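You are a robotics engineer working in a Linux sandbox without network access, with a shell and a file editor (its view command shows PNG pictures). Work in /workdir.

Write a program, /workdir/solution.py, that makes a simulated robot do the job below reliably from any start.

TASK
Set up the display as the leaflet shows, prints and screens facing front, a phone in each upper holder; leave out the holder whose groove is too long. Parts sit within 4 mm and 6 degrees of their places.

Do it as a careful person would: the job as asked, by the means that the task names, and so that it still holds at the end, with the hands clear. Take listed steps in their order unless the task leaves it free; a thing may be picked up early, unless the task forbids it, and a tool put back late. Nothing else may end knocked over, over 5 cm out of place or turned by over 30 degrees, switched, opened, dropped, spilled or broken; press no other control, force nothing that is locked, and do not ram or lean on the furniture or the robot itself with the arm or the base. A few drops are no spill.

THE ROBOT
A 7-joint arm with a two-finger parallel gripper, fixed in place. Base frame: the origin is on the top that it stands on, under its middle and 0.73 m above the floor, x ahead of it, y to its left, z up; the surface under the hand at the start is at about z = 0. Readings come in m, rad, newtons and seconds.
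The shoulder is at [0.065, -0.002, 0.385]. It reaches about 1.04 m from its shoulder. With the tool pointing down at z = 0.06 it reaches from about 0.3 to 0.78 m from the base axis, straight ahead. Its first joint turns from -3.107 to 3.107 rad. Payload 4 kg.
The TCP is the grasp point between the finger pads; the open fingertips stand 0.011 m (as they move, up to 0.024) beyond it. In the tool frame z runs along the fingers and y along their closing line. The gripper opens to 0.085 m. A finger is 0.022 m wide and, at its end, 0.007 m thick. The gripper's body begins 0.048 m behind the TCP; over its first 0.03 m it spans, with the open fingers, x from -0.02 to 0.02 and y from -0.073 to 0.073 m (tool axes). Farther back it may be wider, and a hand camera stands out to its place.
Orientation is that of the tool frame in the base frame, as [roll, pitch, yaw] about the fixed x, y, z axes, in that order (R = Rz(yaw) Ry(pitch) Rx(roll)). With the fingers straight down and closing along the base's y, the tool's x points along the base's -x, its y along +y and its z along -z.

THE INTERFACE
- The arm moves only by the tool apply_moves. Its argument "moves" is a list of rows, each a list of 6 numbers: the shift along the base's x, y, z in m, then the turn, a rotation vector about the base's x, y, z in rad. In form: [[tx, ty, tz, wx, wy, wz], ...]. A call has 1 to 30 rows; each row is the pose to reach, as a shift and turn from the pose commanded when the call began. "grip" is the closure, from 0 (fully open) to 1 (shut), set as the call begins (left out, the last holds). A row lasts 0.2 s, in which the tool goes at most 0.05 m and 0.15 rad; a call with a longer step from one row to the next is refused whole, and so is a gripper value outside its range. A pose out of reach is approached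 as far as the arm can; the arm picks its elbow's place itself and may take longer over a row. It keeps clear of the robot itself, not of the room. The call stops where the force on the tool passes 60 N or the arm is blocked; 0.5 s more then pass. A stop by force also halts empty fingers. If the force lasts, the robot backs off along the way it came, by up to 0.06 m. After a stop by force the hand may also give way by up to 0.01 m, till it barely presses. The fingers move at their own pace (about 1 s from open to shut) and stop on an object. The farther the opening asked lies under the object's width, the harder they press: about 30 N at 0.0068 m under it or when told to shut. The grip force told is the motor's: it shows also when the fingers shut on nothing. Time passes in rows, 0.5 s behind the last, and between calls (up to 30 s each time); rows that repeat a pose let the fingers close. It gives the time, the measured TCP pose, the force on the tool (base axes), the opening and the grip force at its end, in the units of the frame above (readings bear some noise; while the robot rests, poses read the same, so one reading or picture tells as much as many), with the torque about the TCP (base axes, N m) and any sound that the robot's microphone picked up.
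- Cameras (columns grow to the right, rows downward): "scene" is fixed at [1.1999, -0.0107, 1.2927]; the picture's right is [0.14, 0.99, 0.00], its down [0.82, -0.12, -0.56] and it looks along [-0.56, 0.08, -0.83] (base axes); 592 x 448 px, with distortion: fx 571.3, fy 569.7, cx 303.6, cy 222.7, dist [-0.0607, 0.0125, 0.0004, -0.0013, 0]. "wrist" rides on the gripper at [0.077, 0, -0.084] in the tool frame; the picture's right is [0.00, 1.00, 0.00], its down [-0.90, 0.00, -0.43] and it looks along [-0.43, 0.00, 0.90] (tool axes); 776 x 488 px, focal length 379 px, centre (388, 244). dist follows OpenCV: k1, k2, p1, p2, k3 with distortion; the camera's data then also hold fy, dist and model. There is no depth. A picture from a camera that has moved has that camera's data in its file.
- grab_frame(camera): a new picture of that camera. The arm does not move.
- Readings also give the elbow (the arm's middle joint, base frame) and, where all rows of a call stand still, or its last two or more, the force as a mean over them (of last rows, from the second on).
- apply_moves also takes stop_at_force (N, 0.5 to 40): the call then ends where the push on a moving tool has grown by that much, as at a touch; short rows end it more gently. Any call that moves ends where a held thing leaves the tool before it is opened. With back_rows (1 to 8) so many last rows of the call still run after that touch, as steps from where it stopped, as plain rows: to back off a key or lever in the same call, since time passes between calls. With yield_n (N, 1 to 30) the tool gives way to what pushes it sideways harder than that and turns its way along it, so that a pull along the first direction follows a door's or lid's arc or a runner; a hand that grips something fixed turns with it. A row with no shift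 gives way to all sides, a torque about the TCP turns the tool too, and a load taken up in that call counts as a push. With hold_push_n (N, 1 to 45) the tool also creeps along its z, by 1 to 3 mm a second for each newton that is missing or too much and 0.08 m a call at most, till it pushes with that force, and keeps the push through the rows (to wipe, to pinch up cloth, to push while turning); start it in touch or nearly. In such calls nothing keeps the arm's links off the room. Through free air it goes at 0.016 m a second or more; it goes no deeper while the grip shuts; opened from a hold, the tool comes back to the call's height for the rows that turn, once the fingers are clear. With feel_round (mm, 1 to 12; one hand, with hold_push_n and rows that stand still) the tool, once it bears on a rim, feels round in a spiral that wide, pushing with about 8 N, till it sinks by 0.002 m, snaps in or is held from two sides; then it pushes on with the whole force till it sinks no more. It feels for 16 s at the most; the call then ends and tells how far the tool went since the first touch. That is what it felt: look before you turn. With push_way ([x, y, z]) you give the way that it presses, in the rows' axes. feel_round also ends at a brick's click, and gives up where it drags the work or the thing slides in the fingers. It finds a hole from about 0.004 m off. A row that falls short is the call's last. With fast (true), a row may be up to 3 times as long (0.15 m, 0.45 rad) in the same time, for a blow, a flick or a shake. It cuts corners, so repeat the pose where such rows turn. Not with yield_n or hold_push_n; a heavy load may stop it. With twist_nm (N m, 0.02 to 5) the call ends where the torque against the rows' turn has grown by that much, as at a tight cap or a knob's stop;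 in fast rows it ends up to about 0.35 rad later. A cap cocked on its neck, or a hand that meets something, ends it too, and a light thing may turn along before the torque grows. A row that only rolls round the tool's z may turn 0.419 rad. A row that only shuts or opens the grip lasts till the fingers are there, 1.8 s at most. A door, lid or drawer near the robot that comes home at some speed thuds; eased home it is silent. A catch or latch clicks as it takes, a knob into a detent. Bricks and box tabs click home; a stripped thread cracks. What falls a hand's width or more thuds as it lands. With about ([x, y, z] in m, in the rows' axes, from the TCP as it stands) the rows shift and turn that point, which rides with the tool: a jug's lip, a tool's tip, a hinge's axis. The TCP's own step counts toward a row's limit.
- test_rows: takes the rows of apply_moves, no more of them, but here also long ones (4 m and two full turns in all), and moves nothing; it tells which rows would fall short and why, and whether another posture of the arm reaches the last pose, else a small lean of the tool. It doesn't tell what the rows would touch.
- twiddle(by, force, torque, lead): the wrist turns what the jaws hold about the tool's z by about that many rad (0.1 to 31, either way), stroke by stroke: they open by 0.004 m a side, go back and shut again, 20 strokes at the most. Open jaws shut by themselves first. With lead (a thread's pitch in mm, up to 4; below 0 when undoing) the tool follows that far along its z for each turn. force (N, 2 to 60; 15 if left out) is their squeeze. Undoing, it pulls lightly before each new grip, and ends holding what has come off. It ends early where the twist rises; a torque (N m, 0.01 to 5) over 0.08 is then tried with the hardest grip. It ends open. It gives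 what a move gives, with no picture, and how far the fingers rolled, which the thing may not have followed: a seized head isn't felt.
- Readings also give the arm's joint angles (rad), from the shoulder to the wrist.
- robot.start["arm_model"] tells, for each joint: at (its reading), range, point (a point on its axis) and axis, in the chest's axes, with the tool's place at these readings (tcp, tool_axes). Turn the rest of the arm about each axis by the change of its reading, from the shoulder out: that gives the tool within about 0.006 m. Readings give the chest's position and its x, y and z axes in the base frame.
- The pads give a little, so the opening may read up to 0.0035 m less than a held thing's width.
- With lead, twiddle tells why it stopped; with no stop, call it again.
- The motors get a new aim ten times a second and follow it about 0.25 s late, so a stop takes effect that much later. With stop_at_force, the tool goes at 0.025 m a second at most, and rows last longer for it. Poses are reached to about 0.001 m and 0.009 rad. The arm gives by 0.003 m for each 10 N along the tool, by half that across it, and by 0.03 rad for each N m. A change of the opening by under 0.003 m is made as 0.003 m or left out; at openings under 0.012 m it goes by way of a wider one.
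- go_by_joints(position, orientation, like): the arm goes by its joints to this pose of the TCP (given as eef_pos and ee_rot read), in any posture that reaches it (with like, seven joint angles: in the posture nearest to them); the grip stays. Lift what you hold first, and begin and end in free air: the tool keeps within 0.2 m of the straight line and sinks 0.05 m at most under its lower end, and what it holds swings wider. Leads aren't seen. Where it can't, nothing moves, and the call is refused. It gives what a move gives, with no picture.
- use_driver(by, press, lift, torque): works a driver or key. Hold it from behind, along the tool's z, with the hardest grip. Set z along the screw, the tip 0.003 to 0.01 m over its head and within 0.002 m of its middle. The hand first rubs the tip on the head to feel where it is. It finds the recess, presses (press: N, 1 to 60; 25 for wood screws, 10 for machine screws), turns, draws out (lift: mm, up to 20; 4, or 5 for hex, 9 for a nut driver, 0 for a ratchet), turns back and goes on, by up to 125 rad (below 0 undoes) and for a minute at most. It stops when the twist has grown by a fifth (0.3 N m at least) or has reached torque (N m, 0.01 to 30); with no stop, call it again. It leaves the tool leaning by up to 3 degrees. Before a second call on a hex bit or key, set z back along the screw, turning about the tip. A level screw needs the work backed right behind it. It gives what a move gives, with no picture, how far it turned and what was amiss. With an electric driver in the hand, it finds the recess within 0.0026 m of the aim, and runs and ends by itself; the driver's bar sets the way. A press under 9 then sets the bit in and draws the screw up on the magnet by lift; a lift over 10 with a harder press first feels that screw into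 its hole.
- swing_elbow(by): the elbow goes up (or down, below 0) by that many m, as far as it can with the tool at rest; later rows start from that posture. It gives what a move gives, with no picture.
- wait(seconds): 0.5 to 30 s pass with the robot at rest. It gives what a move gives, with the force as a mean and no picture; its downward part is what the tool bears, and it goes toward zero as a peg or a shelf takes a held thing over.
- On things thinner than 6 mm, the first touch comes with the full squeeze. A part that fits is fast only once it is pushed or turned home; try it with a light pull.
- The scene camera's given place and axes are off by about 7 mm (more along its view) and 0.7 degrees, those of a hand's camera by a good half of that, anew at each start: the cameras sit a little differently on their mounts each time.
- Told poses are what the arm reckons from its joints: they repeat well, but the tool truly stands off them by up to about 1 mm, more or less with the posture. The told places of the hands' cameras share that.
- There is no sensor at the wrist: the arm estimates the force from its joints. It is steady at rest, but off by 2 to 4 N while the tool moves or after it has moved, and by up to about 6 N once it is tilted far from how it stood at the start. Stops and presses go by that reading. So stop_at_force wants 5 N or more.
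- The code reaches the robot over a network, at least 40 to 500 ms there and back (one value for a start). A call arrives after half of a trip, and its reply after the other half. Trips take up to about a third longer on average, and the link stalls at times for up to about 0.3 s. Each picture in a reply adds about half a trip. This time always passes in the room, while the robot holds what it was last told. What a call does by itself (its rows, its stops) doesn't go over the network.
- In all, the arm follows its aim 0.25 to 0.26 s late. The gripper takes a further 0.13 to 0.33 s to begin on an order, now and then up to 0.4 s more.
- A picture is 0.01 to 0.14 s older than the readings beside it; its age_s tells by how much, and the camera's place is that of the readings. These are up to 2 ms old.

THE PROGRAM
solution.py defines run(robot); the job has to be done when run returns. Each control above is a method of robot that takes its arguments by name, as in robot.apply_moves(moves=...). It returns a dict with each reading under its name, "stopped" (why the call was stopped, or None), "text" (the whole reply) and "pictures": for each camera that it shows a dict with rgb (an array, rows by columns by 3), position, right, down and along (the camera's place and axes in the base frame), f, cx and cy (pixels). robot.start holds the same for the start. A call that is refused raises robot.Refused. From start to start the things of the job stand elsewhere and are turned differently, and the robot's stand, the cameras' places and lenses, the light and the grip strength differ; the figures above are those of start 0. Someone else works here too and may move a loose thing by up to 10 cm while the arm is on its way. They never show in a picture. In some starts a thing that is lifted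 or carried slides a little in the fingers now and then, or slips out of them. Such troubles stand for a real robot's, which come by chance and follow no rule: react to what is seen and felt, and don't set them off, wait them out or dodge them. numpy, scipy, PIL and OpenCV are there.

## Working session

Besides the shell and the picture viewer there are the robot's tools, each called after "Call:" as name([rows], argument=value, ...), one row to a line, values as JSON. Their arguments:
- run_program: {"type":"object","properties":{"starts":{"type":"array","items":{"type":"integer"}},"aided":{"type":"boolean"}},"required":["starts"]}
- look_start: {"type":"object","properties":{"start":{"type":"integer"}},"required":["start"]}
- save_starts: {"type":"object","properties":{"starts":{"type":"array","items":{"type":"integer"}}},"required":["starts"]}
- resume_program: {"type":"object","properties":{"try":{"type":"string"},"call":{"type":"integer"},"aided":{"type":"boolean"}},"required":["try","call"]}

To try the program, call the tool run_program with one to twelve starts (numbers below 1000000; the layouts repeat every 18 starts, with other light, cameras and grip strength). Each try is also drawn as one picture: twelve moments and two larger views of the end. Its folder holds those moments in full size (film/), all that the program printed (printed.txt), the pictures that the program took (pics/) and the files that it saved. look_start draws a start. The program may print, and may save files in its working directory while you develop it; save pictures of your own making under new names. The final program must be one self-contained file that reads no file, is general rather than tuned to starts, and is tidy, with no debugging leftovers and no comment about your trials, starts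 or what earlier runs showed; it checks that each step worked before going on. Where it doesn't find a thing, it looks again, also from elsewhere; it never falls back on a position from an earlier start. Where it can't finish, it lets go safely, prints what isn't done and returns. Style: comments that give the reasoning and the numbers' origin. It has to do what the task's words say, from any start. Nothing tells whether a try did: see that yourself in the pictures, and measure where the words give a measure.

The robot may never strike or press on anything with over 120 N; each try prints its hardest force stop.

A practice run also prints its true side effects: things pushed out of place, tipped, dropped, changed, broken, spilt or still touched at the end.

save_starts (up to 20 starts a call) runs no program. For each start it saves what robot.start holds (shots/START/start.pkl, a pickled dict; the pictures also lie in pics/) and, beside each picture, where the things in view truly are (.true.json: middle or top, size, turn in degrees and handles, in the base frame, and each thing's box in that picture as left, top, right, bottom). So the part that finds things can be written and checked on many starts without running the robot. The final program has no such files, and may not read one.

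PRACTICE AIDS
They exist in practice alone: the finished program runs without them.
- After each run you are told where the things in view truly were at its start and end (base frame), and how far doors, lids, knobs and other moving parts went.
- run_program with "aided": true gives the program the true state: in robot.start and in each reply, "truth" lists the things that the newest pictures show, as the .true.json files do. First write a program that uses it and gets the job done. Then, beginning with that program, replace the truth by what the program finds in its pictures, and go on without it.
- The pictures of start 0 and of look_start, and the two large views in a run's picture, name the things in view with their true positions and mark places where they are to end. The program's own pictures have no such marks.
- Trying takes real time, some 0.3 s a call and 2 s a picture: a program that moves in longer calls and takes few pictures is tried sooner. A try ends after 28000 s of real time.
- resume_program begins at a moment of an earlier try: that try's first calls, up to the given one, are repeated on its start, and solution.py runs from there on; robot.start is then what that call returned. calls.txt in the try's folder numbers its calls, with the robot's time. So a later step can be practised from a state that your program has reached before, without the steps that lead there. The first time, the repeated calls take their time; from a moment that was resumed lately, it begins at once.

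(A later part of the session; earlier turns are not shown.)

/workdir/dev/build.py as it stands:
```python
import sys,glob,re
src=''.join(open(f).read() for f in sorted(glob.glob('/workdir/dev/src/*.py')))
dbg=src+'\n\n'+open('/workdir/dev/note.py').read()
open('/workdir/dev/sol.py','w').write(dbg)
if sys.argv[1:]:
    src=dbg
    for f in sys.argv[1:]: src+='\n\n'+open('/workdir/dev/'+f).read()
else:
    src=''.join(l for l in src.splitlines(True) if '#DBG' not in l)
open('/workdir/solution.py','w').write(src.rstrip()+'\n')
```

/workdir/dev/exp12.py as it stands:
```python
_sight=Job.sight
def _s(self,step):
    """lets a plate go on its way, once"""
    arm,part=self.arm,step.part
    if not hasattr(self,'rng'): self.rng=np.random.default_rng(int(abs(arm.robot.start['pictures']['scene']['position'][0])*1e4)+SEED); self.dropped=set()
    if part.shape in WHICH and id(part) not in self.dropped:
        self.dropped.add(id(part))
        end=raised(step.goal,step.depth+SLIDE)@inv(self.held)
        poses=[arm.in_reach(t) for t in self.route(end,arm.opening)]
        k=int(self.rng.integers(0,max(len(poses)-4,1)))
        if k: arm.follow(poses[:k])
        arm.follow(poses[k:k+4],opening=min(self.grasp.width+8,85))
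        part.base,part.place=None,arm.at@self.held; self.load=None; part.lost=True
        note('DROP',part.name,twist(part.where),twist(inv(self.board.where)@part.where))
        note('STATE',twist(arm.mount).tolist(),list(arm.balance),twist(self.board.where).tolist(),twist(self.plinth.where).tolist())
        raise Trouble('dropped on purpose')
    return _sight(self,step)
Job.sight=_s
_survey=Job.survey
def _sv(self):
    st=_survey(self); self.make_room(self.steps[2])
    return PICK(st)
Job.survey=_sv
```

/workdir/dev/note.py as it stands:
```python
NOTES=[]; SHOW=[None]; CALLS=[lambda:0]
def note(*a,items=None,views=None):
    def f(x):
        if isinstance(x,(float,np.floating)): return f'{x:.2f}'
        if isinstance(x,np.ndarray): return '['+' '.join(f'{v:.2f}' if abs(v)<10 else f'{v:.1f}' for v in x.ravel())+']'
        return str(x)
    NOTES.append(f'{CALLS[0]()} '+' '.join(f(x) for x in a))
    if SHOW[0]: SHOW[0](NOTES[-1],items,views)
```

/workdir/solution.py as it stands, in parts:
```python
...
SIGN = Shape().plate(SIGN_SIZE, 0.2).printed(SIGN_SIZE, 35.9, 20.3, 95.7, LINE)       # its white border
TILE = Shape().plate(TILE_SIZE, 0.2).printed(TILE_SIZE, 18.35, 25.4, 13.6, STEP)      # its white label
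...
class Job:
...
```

```bash
cd /workdir/dev; cat > cfg.py <<'E'
SEED=2; WHICH=(SIGN,TILE); PICK=lambda st:[st[0],st[1]]
Job.inspect=lambda s,x:None
E
python3 build.py hook.py exp12.py cfg.py; grep -c . ../solution.py; grep -v "^[0-9]* fit" ../runs/044_start0/notes.txt | cut -c1-150 | tail -40
```

```text
1609
77 holder white True 0.23 0.27 [68.5 -51.0 -0.04 0.01 -0.06 78.6] [1483, 1082, 316, 580, 310, -489]
77 holder white False 0.20 0.23 [-393.7 -103.4 -0.37 -0.00 -0.06 105.4] [1257, 1224, 459, 1176, 1657, 557]
77 holder white True 0.42 0.30 [221.9 -136.6 -0.08 0.03 -0.05 37.9] [1347, 1383, 992, 1375, 1166, 1135]
77 restage riser 36 inf None
77 restage riser 36 inf None
77 restage riser 17 14.78 [-30.3 51.3 24.0 -69.4 -69.2 -69.3]
77 grasp riser 0.00 [16.3 -18.9 39.0] -90.00 90.00
83 gripped 78.00 [-1.90 2.60 2.30] [-0.36 -0.06 -0.08 0.04 -0.02 -0.15]
85 held riser [0.44 -0.13 -0.23 0.09 -0.06 0.01] 0.93 164
88 held riser [-0.02 0.04 -0.05 0.04 0.04 0.04] 0.89 164
92 down [0.00 0.00 0.00] [0.61 -0.08 -0.52] [-0.12 0.23 -0.17] [-1.60 0.90 -1.20]
102 plate riser 0.82 [0.79 0.79 0.80 0.80 0.82 0.82]
102 fallen riser [-30.1 129.7 23.8 69.1 -69.4 69.0] [1.00 0.00 -0.00]
102 restage riser 36 14.59 [-30.1 129.3 62.9 -0.10 -127.2 127.3]
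102 grasp riser 14.59 [13.3 -28.6 39.0] 55.00 90.00
105 swung [84.8 49.8 11.4 129.3 46.7 28.9 -167.8] [-0.12 -0.14 -0.16 -0.03 -0.16 0.29]
110 gripped 78.00 [-1.60 1.00 -0.40] [0.12 0.16 0.46 0.15 -0.35 -0.04]
112 held riser [-0.21 0.00 -0.25 0.01 0.08 0.17] 0.93 122
116 held riser [0.07 0.04 0.24 -0.04 0.07 0.00] 0.90 122
120 down [0.00 0.00 0.00] [-0.14 -0.48 0.16] [-0.07 0.11 0.18] [-1.40 0.60 2.30]
130 plate riser 0.95 [0.94 0.94 0.95 0.95 0.95 0.95]
130 fallen riser [-30.8 128.7 63.1 0.09 -127.1 126.9] [0.01 -1.00 -0.00]
130 restage riser 38 13.50 [-90.0 -130.1 -0.10 -0.00 0.00 90.0]
130 grasp riser 13.50 [-0.00 -31.6 74.1] 90.00 45.00
132 swung [31.5 58.8 -11.4 80.4 11.6 85.8 -5.61] [0.11 -0.35 0.28 -0.31 -0.09 0.01]
138 gripped 12.00 [-3.30 -0.80 1.90] [-0.13 0.55 -0.44 0.24 -0.04 0.12]
140 held riser [0.21 0.04 0.09 0.05 0.07 0.01] 0.97 72
144 swung [67.6 56.4 14.2 92.0 40.8 52.9 -134.7] [-0.01 0.14 0.29 -0.37 -0.13 -0.06]
145 held riser [-0.11 -0.15 -0.08 0.00 0.04 -0.09] 0.90 74
149 down [0.00 0.00 0.00] [-0.65 0.18 0.04] [0.32 0.03 -0.15] [-1.70 1.90 -0.20]
159 plate riser 0.94 [0.52 0.52 0.94 0.94 0.94 0.94]
159 fallen riser [-91.3 -129.2 -0.76 0.31 0.18 89.5] [0.00 0.01 1.00]
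159 grasp riser 0.00 [0.00 0.00 74.0] -90.00 0.00
162 swung [26.5 46.3 -7.68 91.8 8.82 42.5 96.2] [0.00 -0.46 -0.36 0.01 -0.09 0.04]
167 gripped 12.00 [-1.90 0.60 0.50] [0.09 -0.04 0.28 -0.05 0.01 -0.06]
169 held riser [0.37 0.04 -1.26 -0.06 0.13 0.10] 0.96 116
171 held riser [0.04 -0.02 -0.04 0.08 0.08 -0.01] 0.87 116
173 held riser [0.04 -0.01 -0.08 -0.01 0.06 -0.00] 0.97 116
176 down [0.00 0.00 0.00] [0.34 0.11 0.24] [-0.03 -0.27 -0.01] [-1.60 2.40 1.80]
180 rests riser [0.03 0.56 -0.01 -0.00 -0.01 0.17] [0.56 0.17]
```

Call:
run_program(starts=[0,4,7], aided=true)

```text
start 0: the program ran to its end; ended at 1350 s after 491 calls; force stops 0; side effects: none; picture: runs/045_start0/film.png
truly, at the start (base frame, m): display riser middle [0.454, -0.013, 0.057], turned 135.0 degrees; display riser middle [0.413, 0.028, 0.057], turned 135.0 degrees; display shelf middle [0.605, -0.022, 0.029], turned -135.0 degrees; green sign middle [0.502, 0.074, 0.062], turned 135.0 degrees; dummy phone middle [0.093, 0.327, 0.085], turned 135.0 degrees; yellow phone holder middle [0.194, 0.385, 0.033], turned 45.0 degrees; yellow name tile middle [0.626, 0.141, 0.027], turned 135.0 degrees; dummy phone middle [0.012, 0.408, 0.085], turned 135.0 degrees; purple phone holder middle [0.208, 0.527, 0.033], turned 45.0 degrees; purple name tile middle [0.573, 0.194, 0.027], turned 135.0 degrees; white phone holder middle [0.272, 0.463, 0.033], turned 45.0 degrees; white name tile middle [0.583, 0.099, 0.027], turned 135.0 degrees; red phone holder middle [0.067, 0.513, 0.032], turned 45.0 degrees; red name tile middle [0.53, 0.152, 0.027], turned 135.0 degrees; long yellow phone holder middle [0.142, 0.588, 0.033], turned 45.0 degrees; display plinth middle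 [0.33, 0.224, 0.021], turned 135.0 degrees
truly, at the end (base frame, m): display riser middle [0.381, 0.084, 0.061], turned 135.0 degrees; display riser middle [0.19, 0.275, 0.061], turned 135.0 degrees; display shelf middle [0.285, 0.181, 0.112], turned 135.0 degrees; green sign middle [0.285, 0.18, 0.165], turned 135.0 degrees; dummy phone middle [0.093, 0.327, 0.085], turned 135.0 degrees; yellow phone holder middle [0.336, 0.111, 0.125], turned 45.0 degrees; yellow name tile middle [0.379, 0.153, 0.114], turned 135.0 degrees; dummy phone middle [0.012, 0.408, 0.085], turned 135.0 degrees; purple phone holder middle [0.217, 0.232, 0.125], turned 45.0 degrees; purple name tile middle [0.258, 0.274, 0.114], turned 135.0 degrees; white phone holder middle [0.408, 0.217, 0.048], turned 45.0 degrees; white name tile middle [0.517, 0.172, 0.032], turned 161.0 degrees; red phone holder middle [0.322, 0.302, 0.047], turned 44.0 degrees; red name tile middle [0.527, 0.148, 0.026], turned 135.0 degrees; display leaflet middle [0.389, -0.231, 0.133], turned 136.0 degrees; display plinth middle [0.33, 0.224, 0.021], turned 135.0 degrees
sign: dropped on purpose
yellow name tile: dropped on purpose
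purple name tile: dropped on purpose
white name tile: dropped on purpose
white name tile: it is not where it was
Stopped: the white name tile is not to be found
Not in place: white name tile, red name tile, phone, phone.

start 4: the program ran to its end; ended at 691 s after 320 calls; force stops 0; side effects: none; picture: runs/045_start4/film.png
truly, at the start (base frame, m): display riser middle [0.212, -0.33, 0.057], turned 90.0 degrees; display riser middle [0.212, -0.272, 0.057], turned 90.0 degrees; display shelf middle [0.339, -0.496, 0.029], turned 21.0 degrees; green sign middle [0.307, -0.303, 0.062], turned 90.0 degrees; dummy phone middle [0.197, 0.165, 0.085], turned 90.0 degrees; yellow phone holder middle [0.31, 0.135, 0.033], turned 0.0 degrees; yellow name tile middle [0.442, -0.343, 0.027], turned 90.0 degrees; dummy phone middle [0.197, 0.28, 0.085], turned 90.0 degrees; purple phone holder middle [0.391, 0.217, 0.033], turned -11.0 degrees; purple name tile middle [0.442, -0.268, 0.027], turned 90.0 degrees; white phone holder middle [0.42, 0.135, 0.033], turned 0.0 degrees; white name tile middle [0.382, -0.343, 0.027], turned 90.0 degrees; red phone holder middle [0.297, 0.316, 0.032], turned -46.0 degrees; red name tile middle [0.382, -0.268, 0.027], turned 90.0 degrees; display plinth middle [0.292, -0.075, 0.021], turned 90.0 degrees; display ware board middle [0.312, -0.075, 0.021], turned 90.0 degrees
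truly, at the end (base frame, m): display riser middle [0.228, -0.21, 0.061], turned 90.0 degrees; display riser middle [0.229, 0.06, 0.061], turned 90.0 degrees; display shelf middle [0.229, -0.075, 0.112], turned 90.0 degrees; green sign middle [0.229, -0.075, 0.165], turned 90.0 degrees; dummy phone middle [0.197, 0.165, 0.085], turned 90.0 degrees; yellow phone holder middle [0.216, -0.161, 0.125], turned 0.0 degrees; yellow name tile middle [0.275, -0.161, 0.114], turned 90.0 degrees; dummy phone middle [0.197, 0.28, 0.085], turned 90.0 degrees; purple phone holder middle [0.217, 0.01, 0.125], turned 0.0 degrees; purple name tile middle [0.445, 0.019, 0.015], turned 149.0 degrees; white phone holder middle [0.341, -0.135, 0.048], turned 0.0 degrees; white name tile middle [0.382, -0.343, 0.027], turned 90.0 degrees; red phone holder middle [0.341, -0.015, 0.047], turned 0.0 degrees; red name tile middle [0.382, -0.268, 0.027], turned 90.0 degrees; display plinth middle [0.292, -0.075, 0.021], turned 90.0 degrees; display ware board middle [0.312, -0.075, 0.021], turned 90.0 degrees
riser: it slid in the fingers
riser: it slid in the fingers
sign: dropped on purpose
red holder: it slipped out of the fingers
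yellow name tile: dropped on purpose
yellow name tile: it is not where it was
purple name tile: dropped on purpose
Stopped: the purple name tile can't be stood up
Not in place: purple name tile, white name tile, red name tile, phone, phone.

start 7: the program ran to its end; ended at 1105 s after 498 calls; force stops 0; side effects: none; picture: runs/045_start7/film.png
truly, at the start (base frame, m): display riser middle [0.454, -0.013, 0.057], turned 135.0 degrees; display riser middle [0.413, 0.028, 0.057], turned 135.0 degrees; display shelf middle [0.605, -0.022, 0.029], turned -135.0 degrees; green sign middle [0.502, 0.074, 0.062], turned 135.0 degrees; dummy phone middle [0.093, 0.327, 0.085], turned 135.0 degrees; yellow phone holder middle [0.194, 0.385, 0.033], turned 45.0 degrees; yellow name tile middle [0.626, 0.141, 0.027], turned 135.0 degrees; dummy phone middle [0.012, 0.408, 0.085], turned 135.0 degrees; purple phone holder middle [0.204, 0.504, 0.033], turned -128.0 degrees; purple name tile middle [0.573, 0.194, 0.027], turned 135.0 degrees; white phone holder middle [0.272, 0.463, 0.033], turned 45.0 degrees; white name tile middle [0.583, 0.099, 0.027], turned 135.0 degrees; red phone holder middle [0.072, 0.495, 0.032], turned 31.0 degrees; red name tile middle [0.53, 0.152, 0.027], turned 135.0 degrees; long yellow phone holder middle [0.142, 0.588, 0.033], turned 45.0 degrees; display plinth middle [0.33, 0.224, 0.021], turned 135.0 degrees
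truly, at the end (base frame, m): display riser middle [0.381, 0.084, 0.061], turned 135.0 degrees; display riser middle [0.19, 0.275, 0.061], turned 135.0 degrees; display shelf middle [0.285, 0.18, 0.112], turned 135.0 degrees; green sign middle [0.285, 0.18, 0.165], turned 135.0 degrees; dummy phone middle [0.093, 0.327, 0.085], turned 135.0 degrees; yellow phone holder middle [0.336, 0.111, 0.125], turned 45.0 degrees; yellow name tile middle [0.378, 0.153, 0.114], turned 135.0 degrees; dummy phone middle [0.012, 0.408, 0.085], turned 135.0 degrees; purple phone holder middle [0.217, 0.232, 0.125], turned 45.0 degrees; purple name tile middle [0.258, 0.272, 0.114], turned 135.0 degrees; white phone holder middle [0.408, 0.217, 0.048], turned 45.0 degrees; white name tile middle [0.58, 0.145, 0.015], turned 139.0 degrees; red phone holder middle [0.323, 0.302, 0.047], turned 44.0 degrees; red name tile middle [0.53, 0.152, 0.027], turned 135.0 degrees; display plinth middle [0.33, 0.224, 0.021], turned 135.0 degrees; display ware board middle [0.344, 0.238, 0.021], turned 135.0 degrees
sign: dropped on purpose
yellow name tile: dropped on purpose
purple name tile: dropped on purpose
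white name tile: dropped on purpose
white name tile: the fingers did not close on it
white name tile: the fingers did not close on it
white name tile: the fingers did not close on it
white name tile: the fingers did not close on it
white name tile: the fingers did not close on it
white name tile: the fingers did not close on it
white name tile: the fingers did not close on it
white name tile: the fingers did not close on it
white name tile: the fingers did not close on it
white name tile: the fingers did not close on it
white name tile: the fingers did not close on it
Stopped: the white name tile does not get to its place
Not in place: white name tile, red name tile, phone, phone.
```

```bash
cd /workdir/dev; python3 drops.py 045_start0 045_start4 045_start7; grep -n -A40 "DROP white" ../runs/045_start7/notes.txt | grep -v " holder \| fit " | cut -c1-170 | head -30; echo; grep -n -A60 "DROP purple" ../runs/045_start4/notes.txt | grep -v " holder \| fit " | cut -c1-170 | head -30
```

```text
045_start0 94 sign [ -0.  83. 158.  -0.   0.  -0.] -> (array([-19.,  63., 145.]), -1, 0)
045_start0 218 yellow name tile [-208.  -88.  161.    0.    0.   -0.] -> (array([-286., -101.,    3.]), 4, 90)
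045_start0 306 purple name tile [ 71.  16. 161.   0.  -0.   0.] -> (array([ 22., -81.,  21.]), -48, 90)
045_start0 398 white name tile [-115.  -92.   83.   -0.   -0.   -0.] -> (array([-169.,  -76.,   20.]), 26, 66)
045_start4 121 sign [-228.    5.  136.   -0.   -0.   -0.] -> (array([-229.,    5.,   50.]), 0, 0)
045_start4 252 yellow name tile [-114.    8.  159.   -0.    0.    0.] -> (array([-211.,  -30.,   15.]), 180, 180)
045_start4 305 purple name tile [ 69.  14. 160.  -0.  -0.  -0.] -> (array([  94., -133.,    3.]), 59, 90)
045_start7 95 sign [-10.  74. 157.  -0.  -0.   0.] -> (array([-51.,  48., 145.]), 0, 0)
045_start7 209 yellow name tile [-237. -110.  160.   -0.    0.   -0.] -> (array([-296., -110.,    8.]), -25, 101)
045_start7 296 purple name tile [ -96. -104.  161.   -0.   -0.   -0.] -> (array([-103., -122.,   15.]), 5, 0)
045_start7 330 white name tile [-180.  -89.   83.   -0.    0.   -0.] -> (array([-235., -101.,    3.]), 4, 90)
205:330 DROP white name tile [534.3 174.2 95.0 -0.43 0.13 134.9] [-180.2 -88.9 83.0 -0.03 0.35 -0.07]
206-330 STATE [74.63588271058532, 0.7841770147070547, -80.25374042174765, -19.94059838231769, -19.8814400892154, 88.15168775448184] [np.float64(0.9749623680114747), np.fl
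207-330 TROUBLE white name tile dropped on purpose
210-336 plate white name tile 0.96 [0.94 0.94 0.95 0.95 0.95 0.96]
211-336 fallen white name tile [-234.4 -85.8 3.66 90.6 1.93 2.84] [0.01 1.00 -0.01]
213-336 restage white name tile 100 inf None
214-336 restage white name tile 100 15.01 [-360.0 -112.2 2.80 0.00 127.3 127.3]
215-336 grasp white name tile 2.05 [0.00 22.4 13.9] -45.00 90.00
217-343 gripped 40.50 [-1.20 -0.90 3.50] [0.55 -0.38 -2.55 -0.27 0.24 -0.13]
218-346 TROUBLE white name tile the fingers did not close on it
222-352 restage white name tile 100 inf None
223-352 restage white name tile 100 15.01 [-360.0 -112.2 2.80 0.00 127.3 127.3]
224-352 grasp white name tile 2.28 [0.00 22.4 13.9] -45.00 90.00
226-358 gripped 39.50 [-1.50 -0.30 4.60] [0.94 0.99 -2.53 -0.06 0.15 -0.07]
227-361 TROUBLE white name tile the fingers did not close on it
231-367 restage white name tile 100 inf None
232-367 restage white name tile 100 15.01 [-360.0 -112.2 2.80 0.00 127.3 127.3]
233-367 grasp white name tile 2.16 [0.00 22.4 13.9] -45.00 90.00
235-373 gripped 39.50 [-2.00 0.10 5.80] [1.31 0.66 -2.71 -0.22 0.08 -0.24]
236-376 TROUBLE white name tile the fingers did not close on it
241-382 restage white name tile 100 inf None
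242-382 restage white name tile 100 15.01 [-360.0 -112.2 2.80 0.00 127.3 127.3]
243-382 grasp white name tile 2.14 [0.00 22.4 13.9] -45.00 90.00
245-388 gripped 39.50 [-1.50 -1.00 4.80] [1.35 0.37 -2.59 -0.33 0.27 -0.02]

179:305 DROP purple name tile [297.4 -5.77 172.4 -0.25 -0.30 90.0] [69.0 14.3 160.4 -0.36 -0.03 -0.03]
180-305 STATE [74.62743614143682, -0.9806556116082218, -81.85764604035703, -20.19362801613185, -20.292594695280847, 88.15524496920075] [np.float64(0.9823939800262452), np
181-305 TROUBLE purple name tile dropped on purpose
184-312 plate purple name tile 0.78 [0.67 0.67 0.68 0.68 0.78 0.78]
185-312 fallen purple name tile [79.0 93.6 114.4 86.1 0.80 0.78] [-0.00 1.00 0.07]
189-312 restage purple name tile 100 inf None
190-312 restage purple name tile 100 inf None
191-312 TROUBLE giveup purple name tile
194-319 plate purple name tile 0.76 [0.67 0.68 0.69 0.72 0.76 0.76]
195-319 fallen purple name tile [65.6 -25.2 47.2 -79.9 2.18 1.64] [-0.04 -0.98 0.17]
199-319 restage purple name tile 100 inf None
200-319 restage purple name tile 100 inf None
201-319 TROUBLE giveup purple name tile
```

View /tmp/a.png

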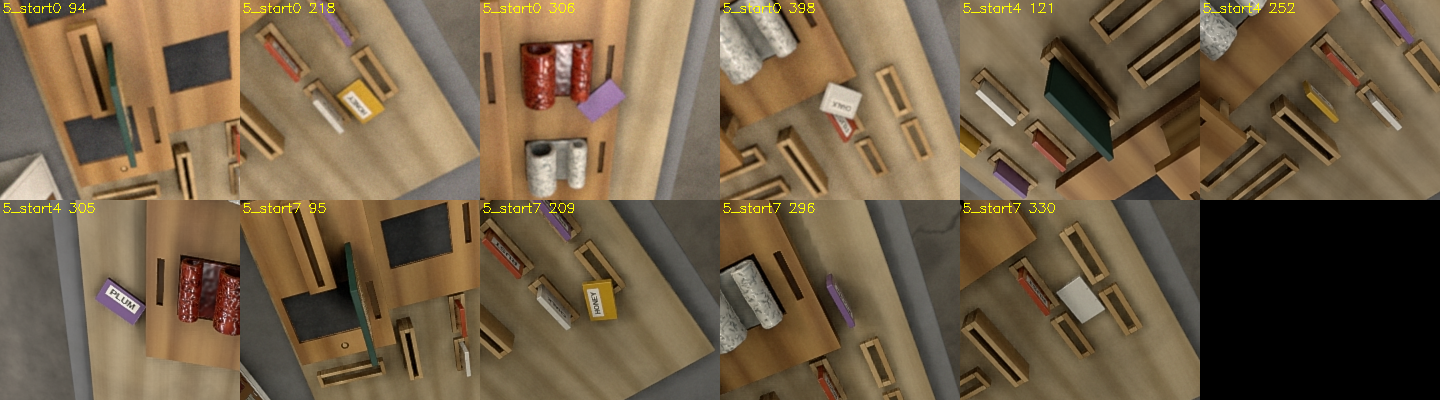

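```bash
cd /workdir/dev; cat src/30_vision.py
```

```text
# --------------------------------------------------------------------------------- vision

# The camera's told place on the tool (x to the picture's right, y down, z along the view).
TOLD_MOUNT = pose((77, 0, -85), (0, -25.5, 0)) @ pose(turn=(0, 0, 90))


class View:
    """A picture of the hand's camera, with the pose and opening of the hand that took it."""

    def __init__(self, picture, opening, mount, balance=(1, 1, 1)):
        self.rgb = cv2.GaussianBlur(picture["rgb"].astype(np.float32), (0, 0), 0.6) * np.float32(balance)
        self.focal, self.centre = picture["f"], np.array([picture["cx"], picture["cy"]])
        told = np.eye(4)
        axes = np.column_stack([picture["right"], picture["down"], picture["along"]])
        told[:3, :3] = Rotation.from_matrix(axes).as_matrix()
        told[:3, 3] = np.array(picture["position"]) * 1000
        self.tool = told @ inv(TOLD_MOUNT)
        self.camera = self.tool @ mount
        self.fingers = solids_of(hand_shape(opening), self.tool)[:6]
        self.strengths, self.glazes, self.wood, self.load = {}, {}, [], []

    def project(self, points):
        """Pixels of points in the base frame; what is behind the camera lands far outside."""
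        local = put(inv(self.camera), points)
        return self.focal * local[..., :2] / np.maximum(local[..., 2:], 1) + self.centre

    def shows(self, pixels, border=6):
        return ((pixels > border) & (pixels < np.array(self.rgb.shape[1::-1]) - 1 - border)).all(-1)

    def cover(self, solids, grow=0):
        """The pixels that the solids cover."""
        mask = np.zeros(self.rgb.shape[:2], np.uint8)
        for solid in solids:
            pixels = np.clip(self.project(solid.corners), -20000, 20000)
            cv2.fillConvexPoly(mask, cv2.convexHull(np.round(pixels * 16).astype(np.int32)), 1, shift=4)
        return cv2.dilate(mask, np.ones((2 * grow + 1,) * 2, np.uint8)) > 0

    def image(self, glaze):
        """What edges are sought in: the picture, or its likeness to a holder's glaze."""
        return np.dstack([self.glaze(glaze) * 40 + 100] * 3) if glaze else self.rgb

    def edge_strengths(self, glaze, slack):
        """For each of eight directions, how clear an edge is within `slack` of each pixel (0 to 1)."""
        if (glaze, slack) not in self.strengths:
            smooth = cv2.GaussianBlur(self.image(glaze), (0, 0), 1.0)
            level = cv2.blur(smooth.mean(2), (9, 9)) + (150 if glaze else 25)
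            dx, dy = (cv2.Sobel(smooth, cv2.CV_32F, i, 1 - i) / 8 for i in (1, 0))
            xx, xy, yy = (dx * dx).sum(2), (dx * dy).sum(2), (dy * dy).sum(2)
            maps, kernel = [], np.ones((2 * slack + 1,) * 2, np.uint8)
            for angle in np.arange(8) * np.pi / 8:
                c, s = np.float32(np.cos(angle)), np.float32(np.sin(angle))
                across = np.sqrt(np.abs(c * c * xx + 2 * c * s * xy + s * s * yy))
                along = np.sqrt(np.abs(s * s * xx - 2 * c * s * xy + c * c * yy))
                maps.append(cv2.blur(cv2.dilate(np.tanh(np.maximum(across - along, 0) / level * 16), kernel), (3, 3)))
            self.strengths[glaze, slack] = np.array(maps)
        return self.strengths[glaze, slack]

    def glaze(self, colour):
        """How much each pixel looks like the colour: from -1 on wood over 0 on grey to 1.

        Ratios of the channels don't change with shade. Grey and all kinds of wood lie on one
        line in them; yellow is on one side of it, red and purple are on the other.
        """
        if colour not in self.glazes:
            level = np.log(self.rgb + 6)
            red, blue = level[..., 0] - level[..., 1], level[..., 2] - level[..., 1]
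            aside, grey = red + 0.58 * blue, np.tanh((0.11 - np.hypot(red, blue)) / 0.04)
            if colour == "white":
                lit = level[..., 1] - np.percentile(level[::4, ::4, 1], 85) + 0.9    # felt is darker
                likeness = np.minimum(grey, np.tanh(lit / 0.15))
                likeness[~self.cover(self.wood) & (likeness > 0)] *= 0.1             # the table is grey too
                likeness = cv2.morphologyEx(likeness, cv2.MORPH_OPEN, np.ones((3, 3), np.uint8))
            else:
                margin = {"yellow": np.minimum(-aside - 0.07, red + 0.03), "red": np.minimum(aside - 0.2, 0.12 - blue),
                          "purple": np.minimum(aside - 0.2, blue - 0.05)}[colour]
                likeness = np.maximum(np.tanh(margin / 0.06), (grey - 1) / 2)        # glare is grey
            self.glazes[colour] = cv2.morphologyEx(likeness, cv2.MORPH_CLOSE, np.ones((5, 5), np.uint8))
        return self.glazes[colour]


class Samples(namedtuple("Samples", "points pixels normals kinds weights")):
    """Points of a shape in its own frame, and where and which way they lie in a picture."""

    def only(self, chosen):
        return Samples(*(column[chosen] for column in self))


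def edge_samples(view, shape, where):
    points = put(where, shape.edges[:, :3])
    pixels = view.project(points)
    along = view.project(put(where, shape.edges[:, :3] + shape.edges[:, 3:6])) - pixels
    length = norm(along, axis=1)
    normals = np.c_[-along[:, 1], along[:, 0]] / np.maximum(length, 0.25)[:, None]
    # Where a pad's wall faces the camera, the felt's edge and the rim can't be told apart.
    wall = ((pixels - view.project(points - (0, 0, PAD_DEPTH))) * normals).sum(1)
    seen = view.shows(pixels) & (length > 0.25) & ((shape.edges[:, 6] != FELT) | (wall < 0.8))
    seen[seen] = ~hidden(points[seen], view.camera[:3, 3], solids_of(shape, where))
    return Samples(shape.edges[:, :3], pixels, normals, *shape.edges[:, 6:].T).only(seen)


def outline_samples(view, shape, where):
    points, normals = [], []
    for corners in shape.corners:
        pixels = view.project(put(where, corners)).astype(np.float32)
        ring = cv2.convexHull(pixels, returnPoints=False)[:, 0]
        for start, end in zip(ring, np.roll(ring, -1)):
            side = pixels[end] - pixels[start]
            count = int(min(norm(side) / 4 + 0.7, 25))
            for share in (np.arange(count) + 0.5) / max(count, 1):
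                points.append(corners[start] + share * (corners[end] - corners[start]))
                normals.append(np.array([-side[1], side[0]]) / norm(side))
    points, normals = np.reshape(points, (-1, 3)), np.reshape(normals, (-1, 2))
    pixels = view.project(put(where, points))
    seen = view.shows(pixels)
    beside = np.round(pixels[seen] - 2.5 * normals[seen]).astype(int)
    seen[seen] = ~view.cover(solids_of(shape, where))[beside[:, 1], beside[:, 0]]
    return Samples(points, pixels, normals, np.full(len(points), STEP), np.ones(len(points))).only(seen)


def visible(view, part, where, others):
    """The samples of the part's edges, or of a holder's outline, that nothing hides."""
    samples = (outline_samples if part.glaze else edge_samples)(view, part.shape, where)
    return samples.only(~hidden(put(where, samples.points), view.camera[:3, 3], view.fingers + view.load + others))


def crowded(pixels, normals, limit=3.0):
    """Which samples have a second edge so close beside them that the two blur into one."""
    offset = pixels[None] - pixels[:, None]
    across = np.abs((offset * normals[:, None]).sum(2))
    return ((across > 0.4) & (across < limit) & (norm(offset, axis=2) < 9)
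            & (np.abs(normals @ normals.T) > 0.95)).any(1)


def snap(image, pixels, normals, kinds, reach):
    """How far along each normal the clearest edge of its kind lies, and whether there is one."""
    step, span = 0.25, 3
    offsets = np.arange(-reach - 3, reach + 3.01, step)
    tangents = np.c_[normals[:, 1], -normals[:, 0]]
    profile = 0
    for shift in (-1.5, -0.5, 0.5, 1.5):
        at = (pixels + shift * tangents)[:, None] + offsets[:, None] * normals[:, None]
        profile = profile + cv2.remap(image, at.astype(np.float32), None, cv2.INTER_CUBIC,
                                      borderMode=cv2.BORDER_REPLICATE) / 4
    # Wood is bright in red and green; felt and shade are not, even where they glare.
    bright = profile[..., :2].sum(2) * 0.8

    def at(values, shift):
        return values[:, 11 + shift:len(offsets) - 11 + shift]

    rise = at(bright, span) - at(bright, -span)
    ridge = at(bright, 0) - (at(bright, 10) + at(bright, -10)) / 2
    change = norm(at(profile, span) - at(profile, -span), axis=2)
    strength = np.choose(kinds.astype(int)[:, None], [change, rise, ridge, rise])
    offsets = offsets[11:-11]
    peak = (strength[:, 1:-1] >= strength[:, :-2]) & (strength[:, 1:-1] >= strength[:, 2:])
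    nearness = 1 - 0.5 * (offsets[1:-1] / reach) ** 2
    index = (strength[:, 1:-1] * peak * nearness).argmax(1) + 1
    rows = np.arange(len(index))
    before, top, after = (strength[rows, index + k] for k in (-1, 0, 1))
    between = np.clip((before - after) / np.minimum(2 * (before - 2 * top + after), -1e-6), -1, 1)
    return offsets[index] + step * between, peak[rows, index - 1] & (top > 1.5 + 0.04 * profile.mean((1, 2)))


def match(view, part, where, others, reach):
    """The part's samples that are found in the picture, at their pixels there, and all tried."""
    tried = visible(view, part, where, others)
    if not part.glaze:
        tried = tried.only(~crowded(tried.pixels, tried.normals))
    if not len(tried.points):
        return tried, tried
    shift, found = snap(view.image(part.glaze), tried.pixels, tried.normals, tried.kinds, reach)
    return tried._replace(pixels=tried.pixels + shift[:, None] * tried.normals).only(found), tried


def slopes(view, frame, points, pixels, normals):
    """The matched points' misses in pixels, and how a twist in `frame` changes them."""
    to_camera = inv(view.camera) @ frame
    local = put(to_camera, points)
    flat = local[:, :2] / local[:, 2:]
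    misses = ((view.focal * flat + view.centre - pixels) * normals).sum(1)
    pull = np.c_[normals, -(normals * flat).sum(1)] * view.focal / local[:, 2:] @ to_camera[:3, :3]
    return misses, np.c_[pull, np.radians(np.cross(points, pull))]


Fit = namedtuple("Fit", "offset share count")


def refine(views, frames, part, guess, others, spread, start=np.zeros(6), reaches=(4, 2.5, 1.5)):
    """Fits the part to the views, in each of which it stands near `frame @ guess`.

    The frame is the hand for a held part, and the expected pose for one that stands.
    `spread` tells how far the part may be off along and about the frame's axes.
    Gives the twist found, the share of the edges that agree with it, and their samples' number.
    """
    spread, offset = np.maximum(spread, 1e-3), np.array(start, float)
    if part.glaze:                                  # its bumps are up to 1 mm high
        distance = norm((frames[0] @ guess - views[0].camera)[:3, 3])
        reaches = np.multiply(reaches, 1 + 0.7 * views[0].focal / distance)
    for reach in reaches:
        found, tried = zip(*[match(view, part, frame @ untwist(offset) @ guess, others, reach)
                             for view, frame in zip(views, frames)])
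        if sum(len(each.points) for each in found) < 8:
            return Fit(offset, 0, 0)
        for _ in range(4):
            parts = [slopes(view, frame @ untwist(offset), put(guess, each.points), each.pixels, each.normals)
                     for view, frame, each in zip(views, frames, found)]
            misses, rates = (np.concatenate(column) for column in zip(*parts))
            # Seen from near, the drawing's own error of 0.15 mm outweighs the picture's.
            weight = 1 / (1 + (misses / (reach / 3.5)) ** 2) / (0.5 + 0.25 * (rates[:, :3] ** 2).sum(1))
            step = np.linalg.solve(rates.T * weight @ rates + np.diag(spread ** -2.0),
                                   -rates.T @ (weight * misses) - offset / spread ** 2)
            offset = twist(untwist(offset) @ untwist(step))
    found, tried = (np.concatenate([each.weights for each in column]) for column in (found, tried))
    agree = np.abs(misses + rates @ step) < reach * 0.5 + 0.15 * norm(rates[:, :3], axis=1)
    return Fit(offset, found[agree].sum() / tried.sum(), len(tried))


def lattice(spans, steps):
    """All twists within the spans, at these steps."""
    return np.array(list(product(*[np.arange(-(span // step), span // step + 0.5) * step
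                                   for span, step in zip(spans, steps)])))


def edge_scores(view, frame, part, guess, others, twists, slack=2):
    """How well the part's edges lie on the picture's at each twist, within `slack` pixels, and
    the pixels at which they then lie."""
    samples = visible(view, part, frame @ guess, others)
    if len(samples.points) < 8:
        return np.zeros(len(twists)), None
    samples = samples.only(np.searchsorted(np.cumsum(samples.weights) / samples.weights.sum(), np.arange(0.005, 1, 0.01)))
    points = put(guess, samples.points)
    direction = np.round(np.arctan2(*samples.normals.T[::-1]) / np.pi * 8).astype(int) % 8
    turns = Rotation.from_rotvec(np.radians(twists[:, 3:])).as_matrix()
    pixels = view.project(put(frame, points @ turns.transpose(0, 2, 1) + twists[:, None, :3]))
    inside = view.shows(pixels, 1)
    column, row = np.where(inside[..., None], pixels + 0.5, 0).astype(int).transpose(2, 0, 1)
    return np.where(inside, view.edge_strengths(part.glaze, slack)[direction, row, column], 0.3).mean(1), pixels


def search(view, frame, part, guess, others, twists, slack=2, keep=3):
    """The twists with the best scores that are not each other's neighbours."""
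    score, pixels = edge_scores(view, frame, part, guess, others, twists, slack)
    best = []
    while pixels is not None and len(best) < keep:
        index = score.argmax()
        best.append(twists[index])
        score[norm(pixels - pixels[index], axis=2).mean(1) < 2 * slack] = -1
    return best


def fit(views, frames, part, guess, others, near, far, twists, margin):
    """The fit near the guess, unless one at another of the twists is better by the margin."""
    best = refine(views, frames, part, guess, others, near)
    needed = best.share + margin
    if needed < 1:
        for start in search(views[-1], frames[-1], part, guess, others, twists, keep=4):
            if (other := refine(views, frames, part, guess, others, far, start)).share > needed:
                best, needed = other, other.share
    return best


def calibrate(views, part, poses):
    """The camera's true place on the tool, and the plinth's pose, from views of the plinth.

    `poses` are the plinth's as fitted to each view alone. The views are taken with the hand
    turned different ways, so they agree only with the true mount. Each view may also be off
    by the arm's own error, about 0.5 mm and 0.05 degrees.
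    """
    matches = [match(view, part, where, [], 2)[0][:3] for view, where in zip(views, poses)]
    mount = inv(views[0].tool) @ views[0].camera
    plinth = pose((*poses[0][:2, 3], BOARD_TOP), (0, 0, heading_of(poses[0])))
    spread = np.r_[[8] * 3, [1] * 3, 50, 50, 0.2, 0.02, 0.02, 10, ([0.5] * 3 + [0.05] * 3) * len(views)]
    offset = np.zeros(len(spread))
    for scale in (50, 10, 2, 0.6, 0.6, 0.6):
        normal, pull = np.diag(spread ** -2.0), -offset / spread ** 2
        where = plinth @ untwist(offset[6:12])
        for k, (view, (points, pixels, normals)) in enumerate(zip(views, matches)):
            own = slice(12 + 6 * k, 18 + 6 * k)
            view.camera = view.tool @ untwist(offset[own]) @ mount @ untwist(offset[:6])
            rates = np.zeros((len(points), len(spread)))
            misses, rates[:, 6:12] = slopes(view, where, points, pixels, normals)
            for columns, frame in ((slice(0, 6), view.camera), (own, view.tool)):
                rates[:, columns] = -slopes(view, frame, put(inv(frame) @ where, points), pixels, normals)[1]
            weight = 1 / (1 + (misses / scale) ** 2)
            normal += rates.T * weight @ rates
            pull -= rates.T @ (weight * misses)
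        offset += np.linalg.solve(normal, pull)
    mount = mount @ untwist(offset[:6])
    for view in views:
        view.camera = view.tool @ mount
    return mount, plinth @ untwist(offset[6:12])


def from_above(view, image, height, middle, size, scale):
    """The image as a map of the plane z = height round `middle`, and where it is known."""
    steps = (np.arange(size) - (size - 1) / 2) * scale
    x, y = np.meshgrid(middle[0] + steps, middle[1] + steps)
    pixels = view.project(np.dstack([x, y, np.full_like(x, height)])).astype(np.float32)
    free = np.ones(image.shape[:2], np.float32)
    free[int(image.shape[0] * 0.6):] = 0                      # the fingers' part of the picture
    free[:int(image.shape[0] * 0.8), int(view.centre[0] - 100):int(view.centre[0] + 100)] = 1
    return (cv2.remap(image, pixels, None, cv2.INTER_LINEAR),
            cv2.remap(free, pixels, None, cv2.INTER_NEAREST) > 0, np.dstack([x, y]))


def spot_deck(view, size, pad_x, pad_y, count=3):
    """Likely poses of the plinth or the shelf: orange wood with two grey pads at their distance."""
    scale, top = 4, BOARD_TOP + size[2]
    smooth = cv2.GaussianBlur(view.rgb, (0, 0), 1.5)
    warmth = (smooth[..., 0] - smooth[..., 2]) / (smooth[..., 0] + smooth[..., 2] + 60)
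    eye, along = view.camera[:3, 3], view.camera[:3, 2]
    warmth, known, places = from_above(view, warmth, top, eye + along * (top - eye[2]) / along[2], 300, scale)
    warmth[~known] = np.median(warmth[known])
    half = 42
    x, y = np.meshgrid(*[np.arange(-half, half + 1.0) * scale] * 2)
    found = []
    for heading in range(0, 360, 4):
        u, v = put(pose(turn=(0, 0, -heading)), np.dstack([x, y, 0 * x])).transpose(2, 0, 1)[:2]
        wood = (np.abs(u) < size[0] / 2) & (np.abs(v) < size[1] / 2)
        pads = (np.abs(np.abs(u) - pad_x) < PAD[0] / 2) & (np.abs(v - pad_y) < PAD[1] / 2)
        rim = wood & (np.abs(np.abs(u) - pad_x) < PAD[0] / 2 + 25) & (np.abs(v - pad_y) < PAD[1] / 2 + 25) & ~pads
        # Each pad has to stand out by itself, so the weaker of the two counts.
        score = np.minimum(*[cv2.filter2D(warmth, -1, np.float32((rim & side) / (rim & side).sum()
                                                                 - (pads & side) / (pads & side).sum()))
                             for side in (u < 0, u > 0)])
        row, column = np.unravel_index(score.argmax(), score.shape)
        found.append((score[row, column], pose((*places[row, column], BOARD_TOP), (0, 0, heading))))
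    best = []
    for _, where in sorted(found, key=lambda entry: -entry[0]):
        if all(apart(where, other)[0] > 30 or apart(where, other)[1] > 15 for other in best):
            best.append(where)
    return best[:count]


def spot_colour(views, colour, middle, level, count=3):
    """Likely places of holders on this level: where all views that show a spot see the colour."""
    scale, total, weight = 4, 0, 0.3
    for view in views:
        likeness, known, places = from_above(view, view.glaze(colour), level + 20, middle, 300, scale)
        total, weight = total + likeness * known, weight + known
    score = cv2.GaussianBlur(np.float32(total / weight), (0, 0), 15 / scale)
    found = []
    while len(found) < count and score.max() > 0.2:
        place = places[np.unravel_index(score.argmax(), score.shape)]
        found.append(pose((*place, level)))
        score[norm(places - place, axis=2) < 50] = -1
    return found


def skyline(solids, middle, reach, scale):
    """A map of the solids' tops round the point; its rows run along x."""
    heights = np.zeros((2 * (reach // scale) + 1,) * 2, np.float32)
    for corners in sorted((solid.corners for solid in solids), key=lambda corners: corners[:, 2].max()):
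        cells = (corners[:, 1::-1] - middle[1::-1]) / scale + reach // scale
        cv2.fillConvexPoly(heights, cv2.convexHull(np.round(cells).astype(np.int32)), corners[:, 2].max())
    return heights


def spot_plate(views, part, middle, others, count=25):
    """Likely poses of a plate that rests on any of its faces, on the highest thing under it."""
    reach, scale = 96, 3
    heights, shifts = skyline(others, middle, reach, scale), lattice((reach, reach, 0, 0, 0, 0), (scale,) * 6)
    frame, found = pose((*middle[:2], np.median(heights))), []
    for turn, heading in product(((0, 0, 0), (90, 0, 0), (0, 90, 0)), range(0, 180, 6)):
        guess = pose(turn=(0, 0, heading)) @ resting(part.shape, pose(turn=turn))
        footprint = skyline(solids_of(part.shape, guess @ np.diag((0.9, 0.9, 0.9, 1)))[:1], np.zeros(3), reach, scale) > 0
        shifts[:, 2] = cv2.dilate(heights, np.uint8(footprint)).ravel() - frame[2, 3]
        score = sum(edge_scores(view, frame, part, guess, [], shifts)[0] for view in views)
        for _ in range(2):
            index = score.argmax()
            found.append((score[index], frame @ untwist(shifts[index]) @ guess))
            score[norm(shifts - shifts[index], axis=1) < 20] = 0
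    return [where for _, where in sorted(found, key=lambda entry: -entry[0])[:count]]


def evidence(view, colour, where, others):
    """The likeness to the colour, but 0 where the fingers or other things are in front."""
    eye = view.camera[:3, 3]
    nearer = [solid for solid in others
              if solid.radius < 120 and norm(solid.middle - eye) < norm(where[:3, 3] - eye) - 30]
    return view.glaze(colour) * ~view.cover(view.fingers + nearer, 2)


def search_outline(views, colour, shape, guesses, others, span=18):
    """For each guess, the shift along the table at which the shape covers most of the colour."""
    shifts = lattice((span, span, 0), (2, 2, 1))
    maps = [cv2.copyMakeBorder(evidence(view, colour, guesses[0], others), *[80] * 4, cv2.BORDER_CONSTANT)
            for view in views]
    found = []
    for guess in guesses:
        solids, score = solids_of(shape, guess), np.zeros(len(shifts))
        middle = np.mean([solid.middle for solid in solids], axis=0)
        for view, likeness in zip(views, maps):
            cover = view.cover(solids).astype(np.uint8)
            x, y, width, height = cv2.boundingRect(cover)
            if width:
                sums = cv2.matchTemplate(likeness[y:y + height + 160, x:x + width + 160],
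                                         np.float32(cover[y:y + height, x:x + width]), cv2.TM_CCORR)
                column, row = np.clip(view.project(middle + shifts) - view.project(middle) + 80.5, 0, 160).astype(int).T
                score += sums[row, column]
        found.append((score.max(), pose(shifts[score.argmax()]) @ guess))
    return [where for _, where in sorted(found, key=lambda entry: -entry[0])]


def covered(views, colour, shape, where, others):
    """The sum of the evidence under the shape, and the number of pixels that bear on it."""
    values = np.concatenate([evidence(view, colour, where, others)[view.cover(solids_of(shape, where))]
                             for view in views])
    return values.sum(), np.count_nonzero(values)
```

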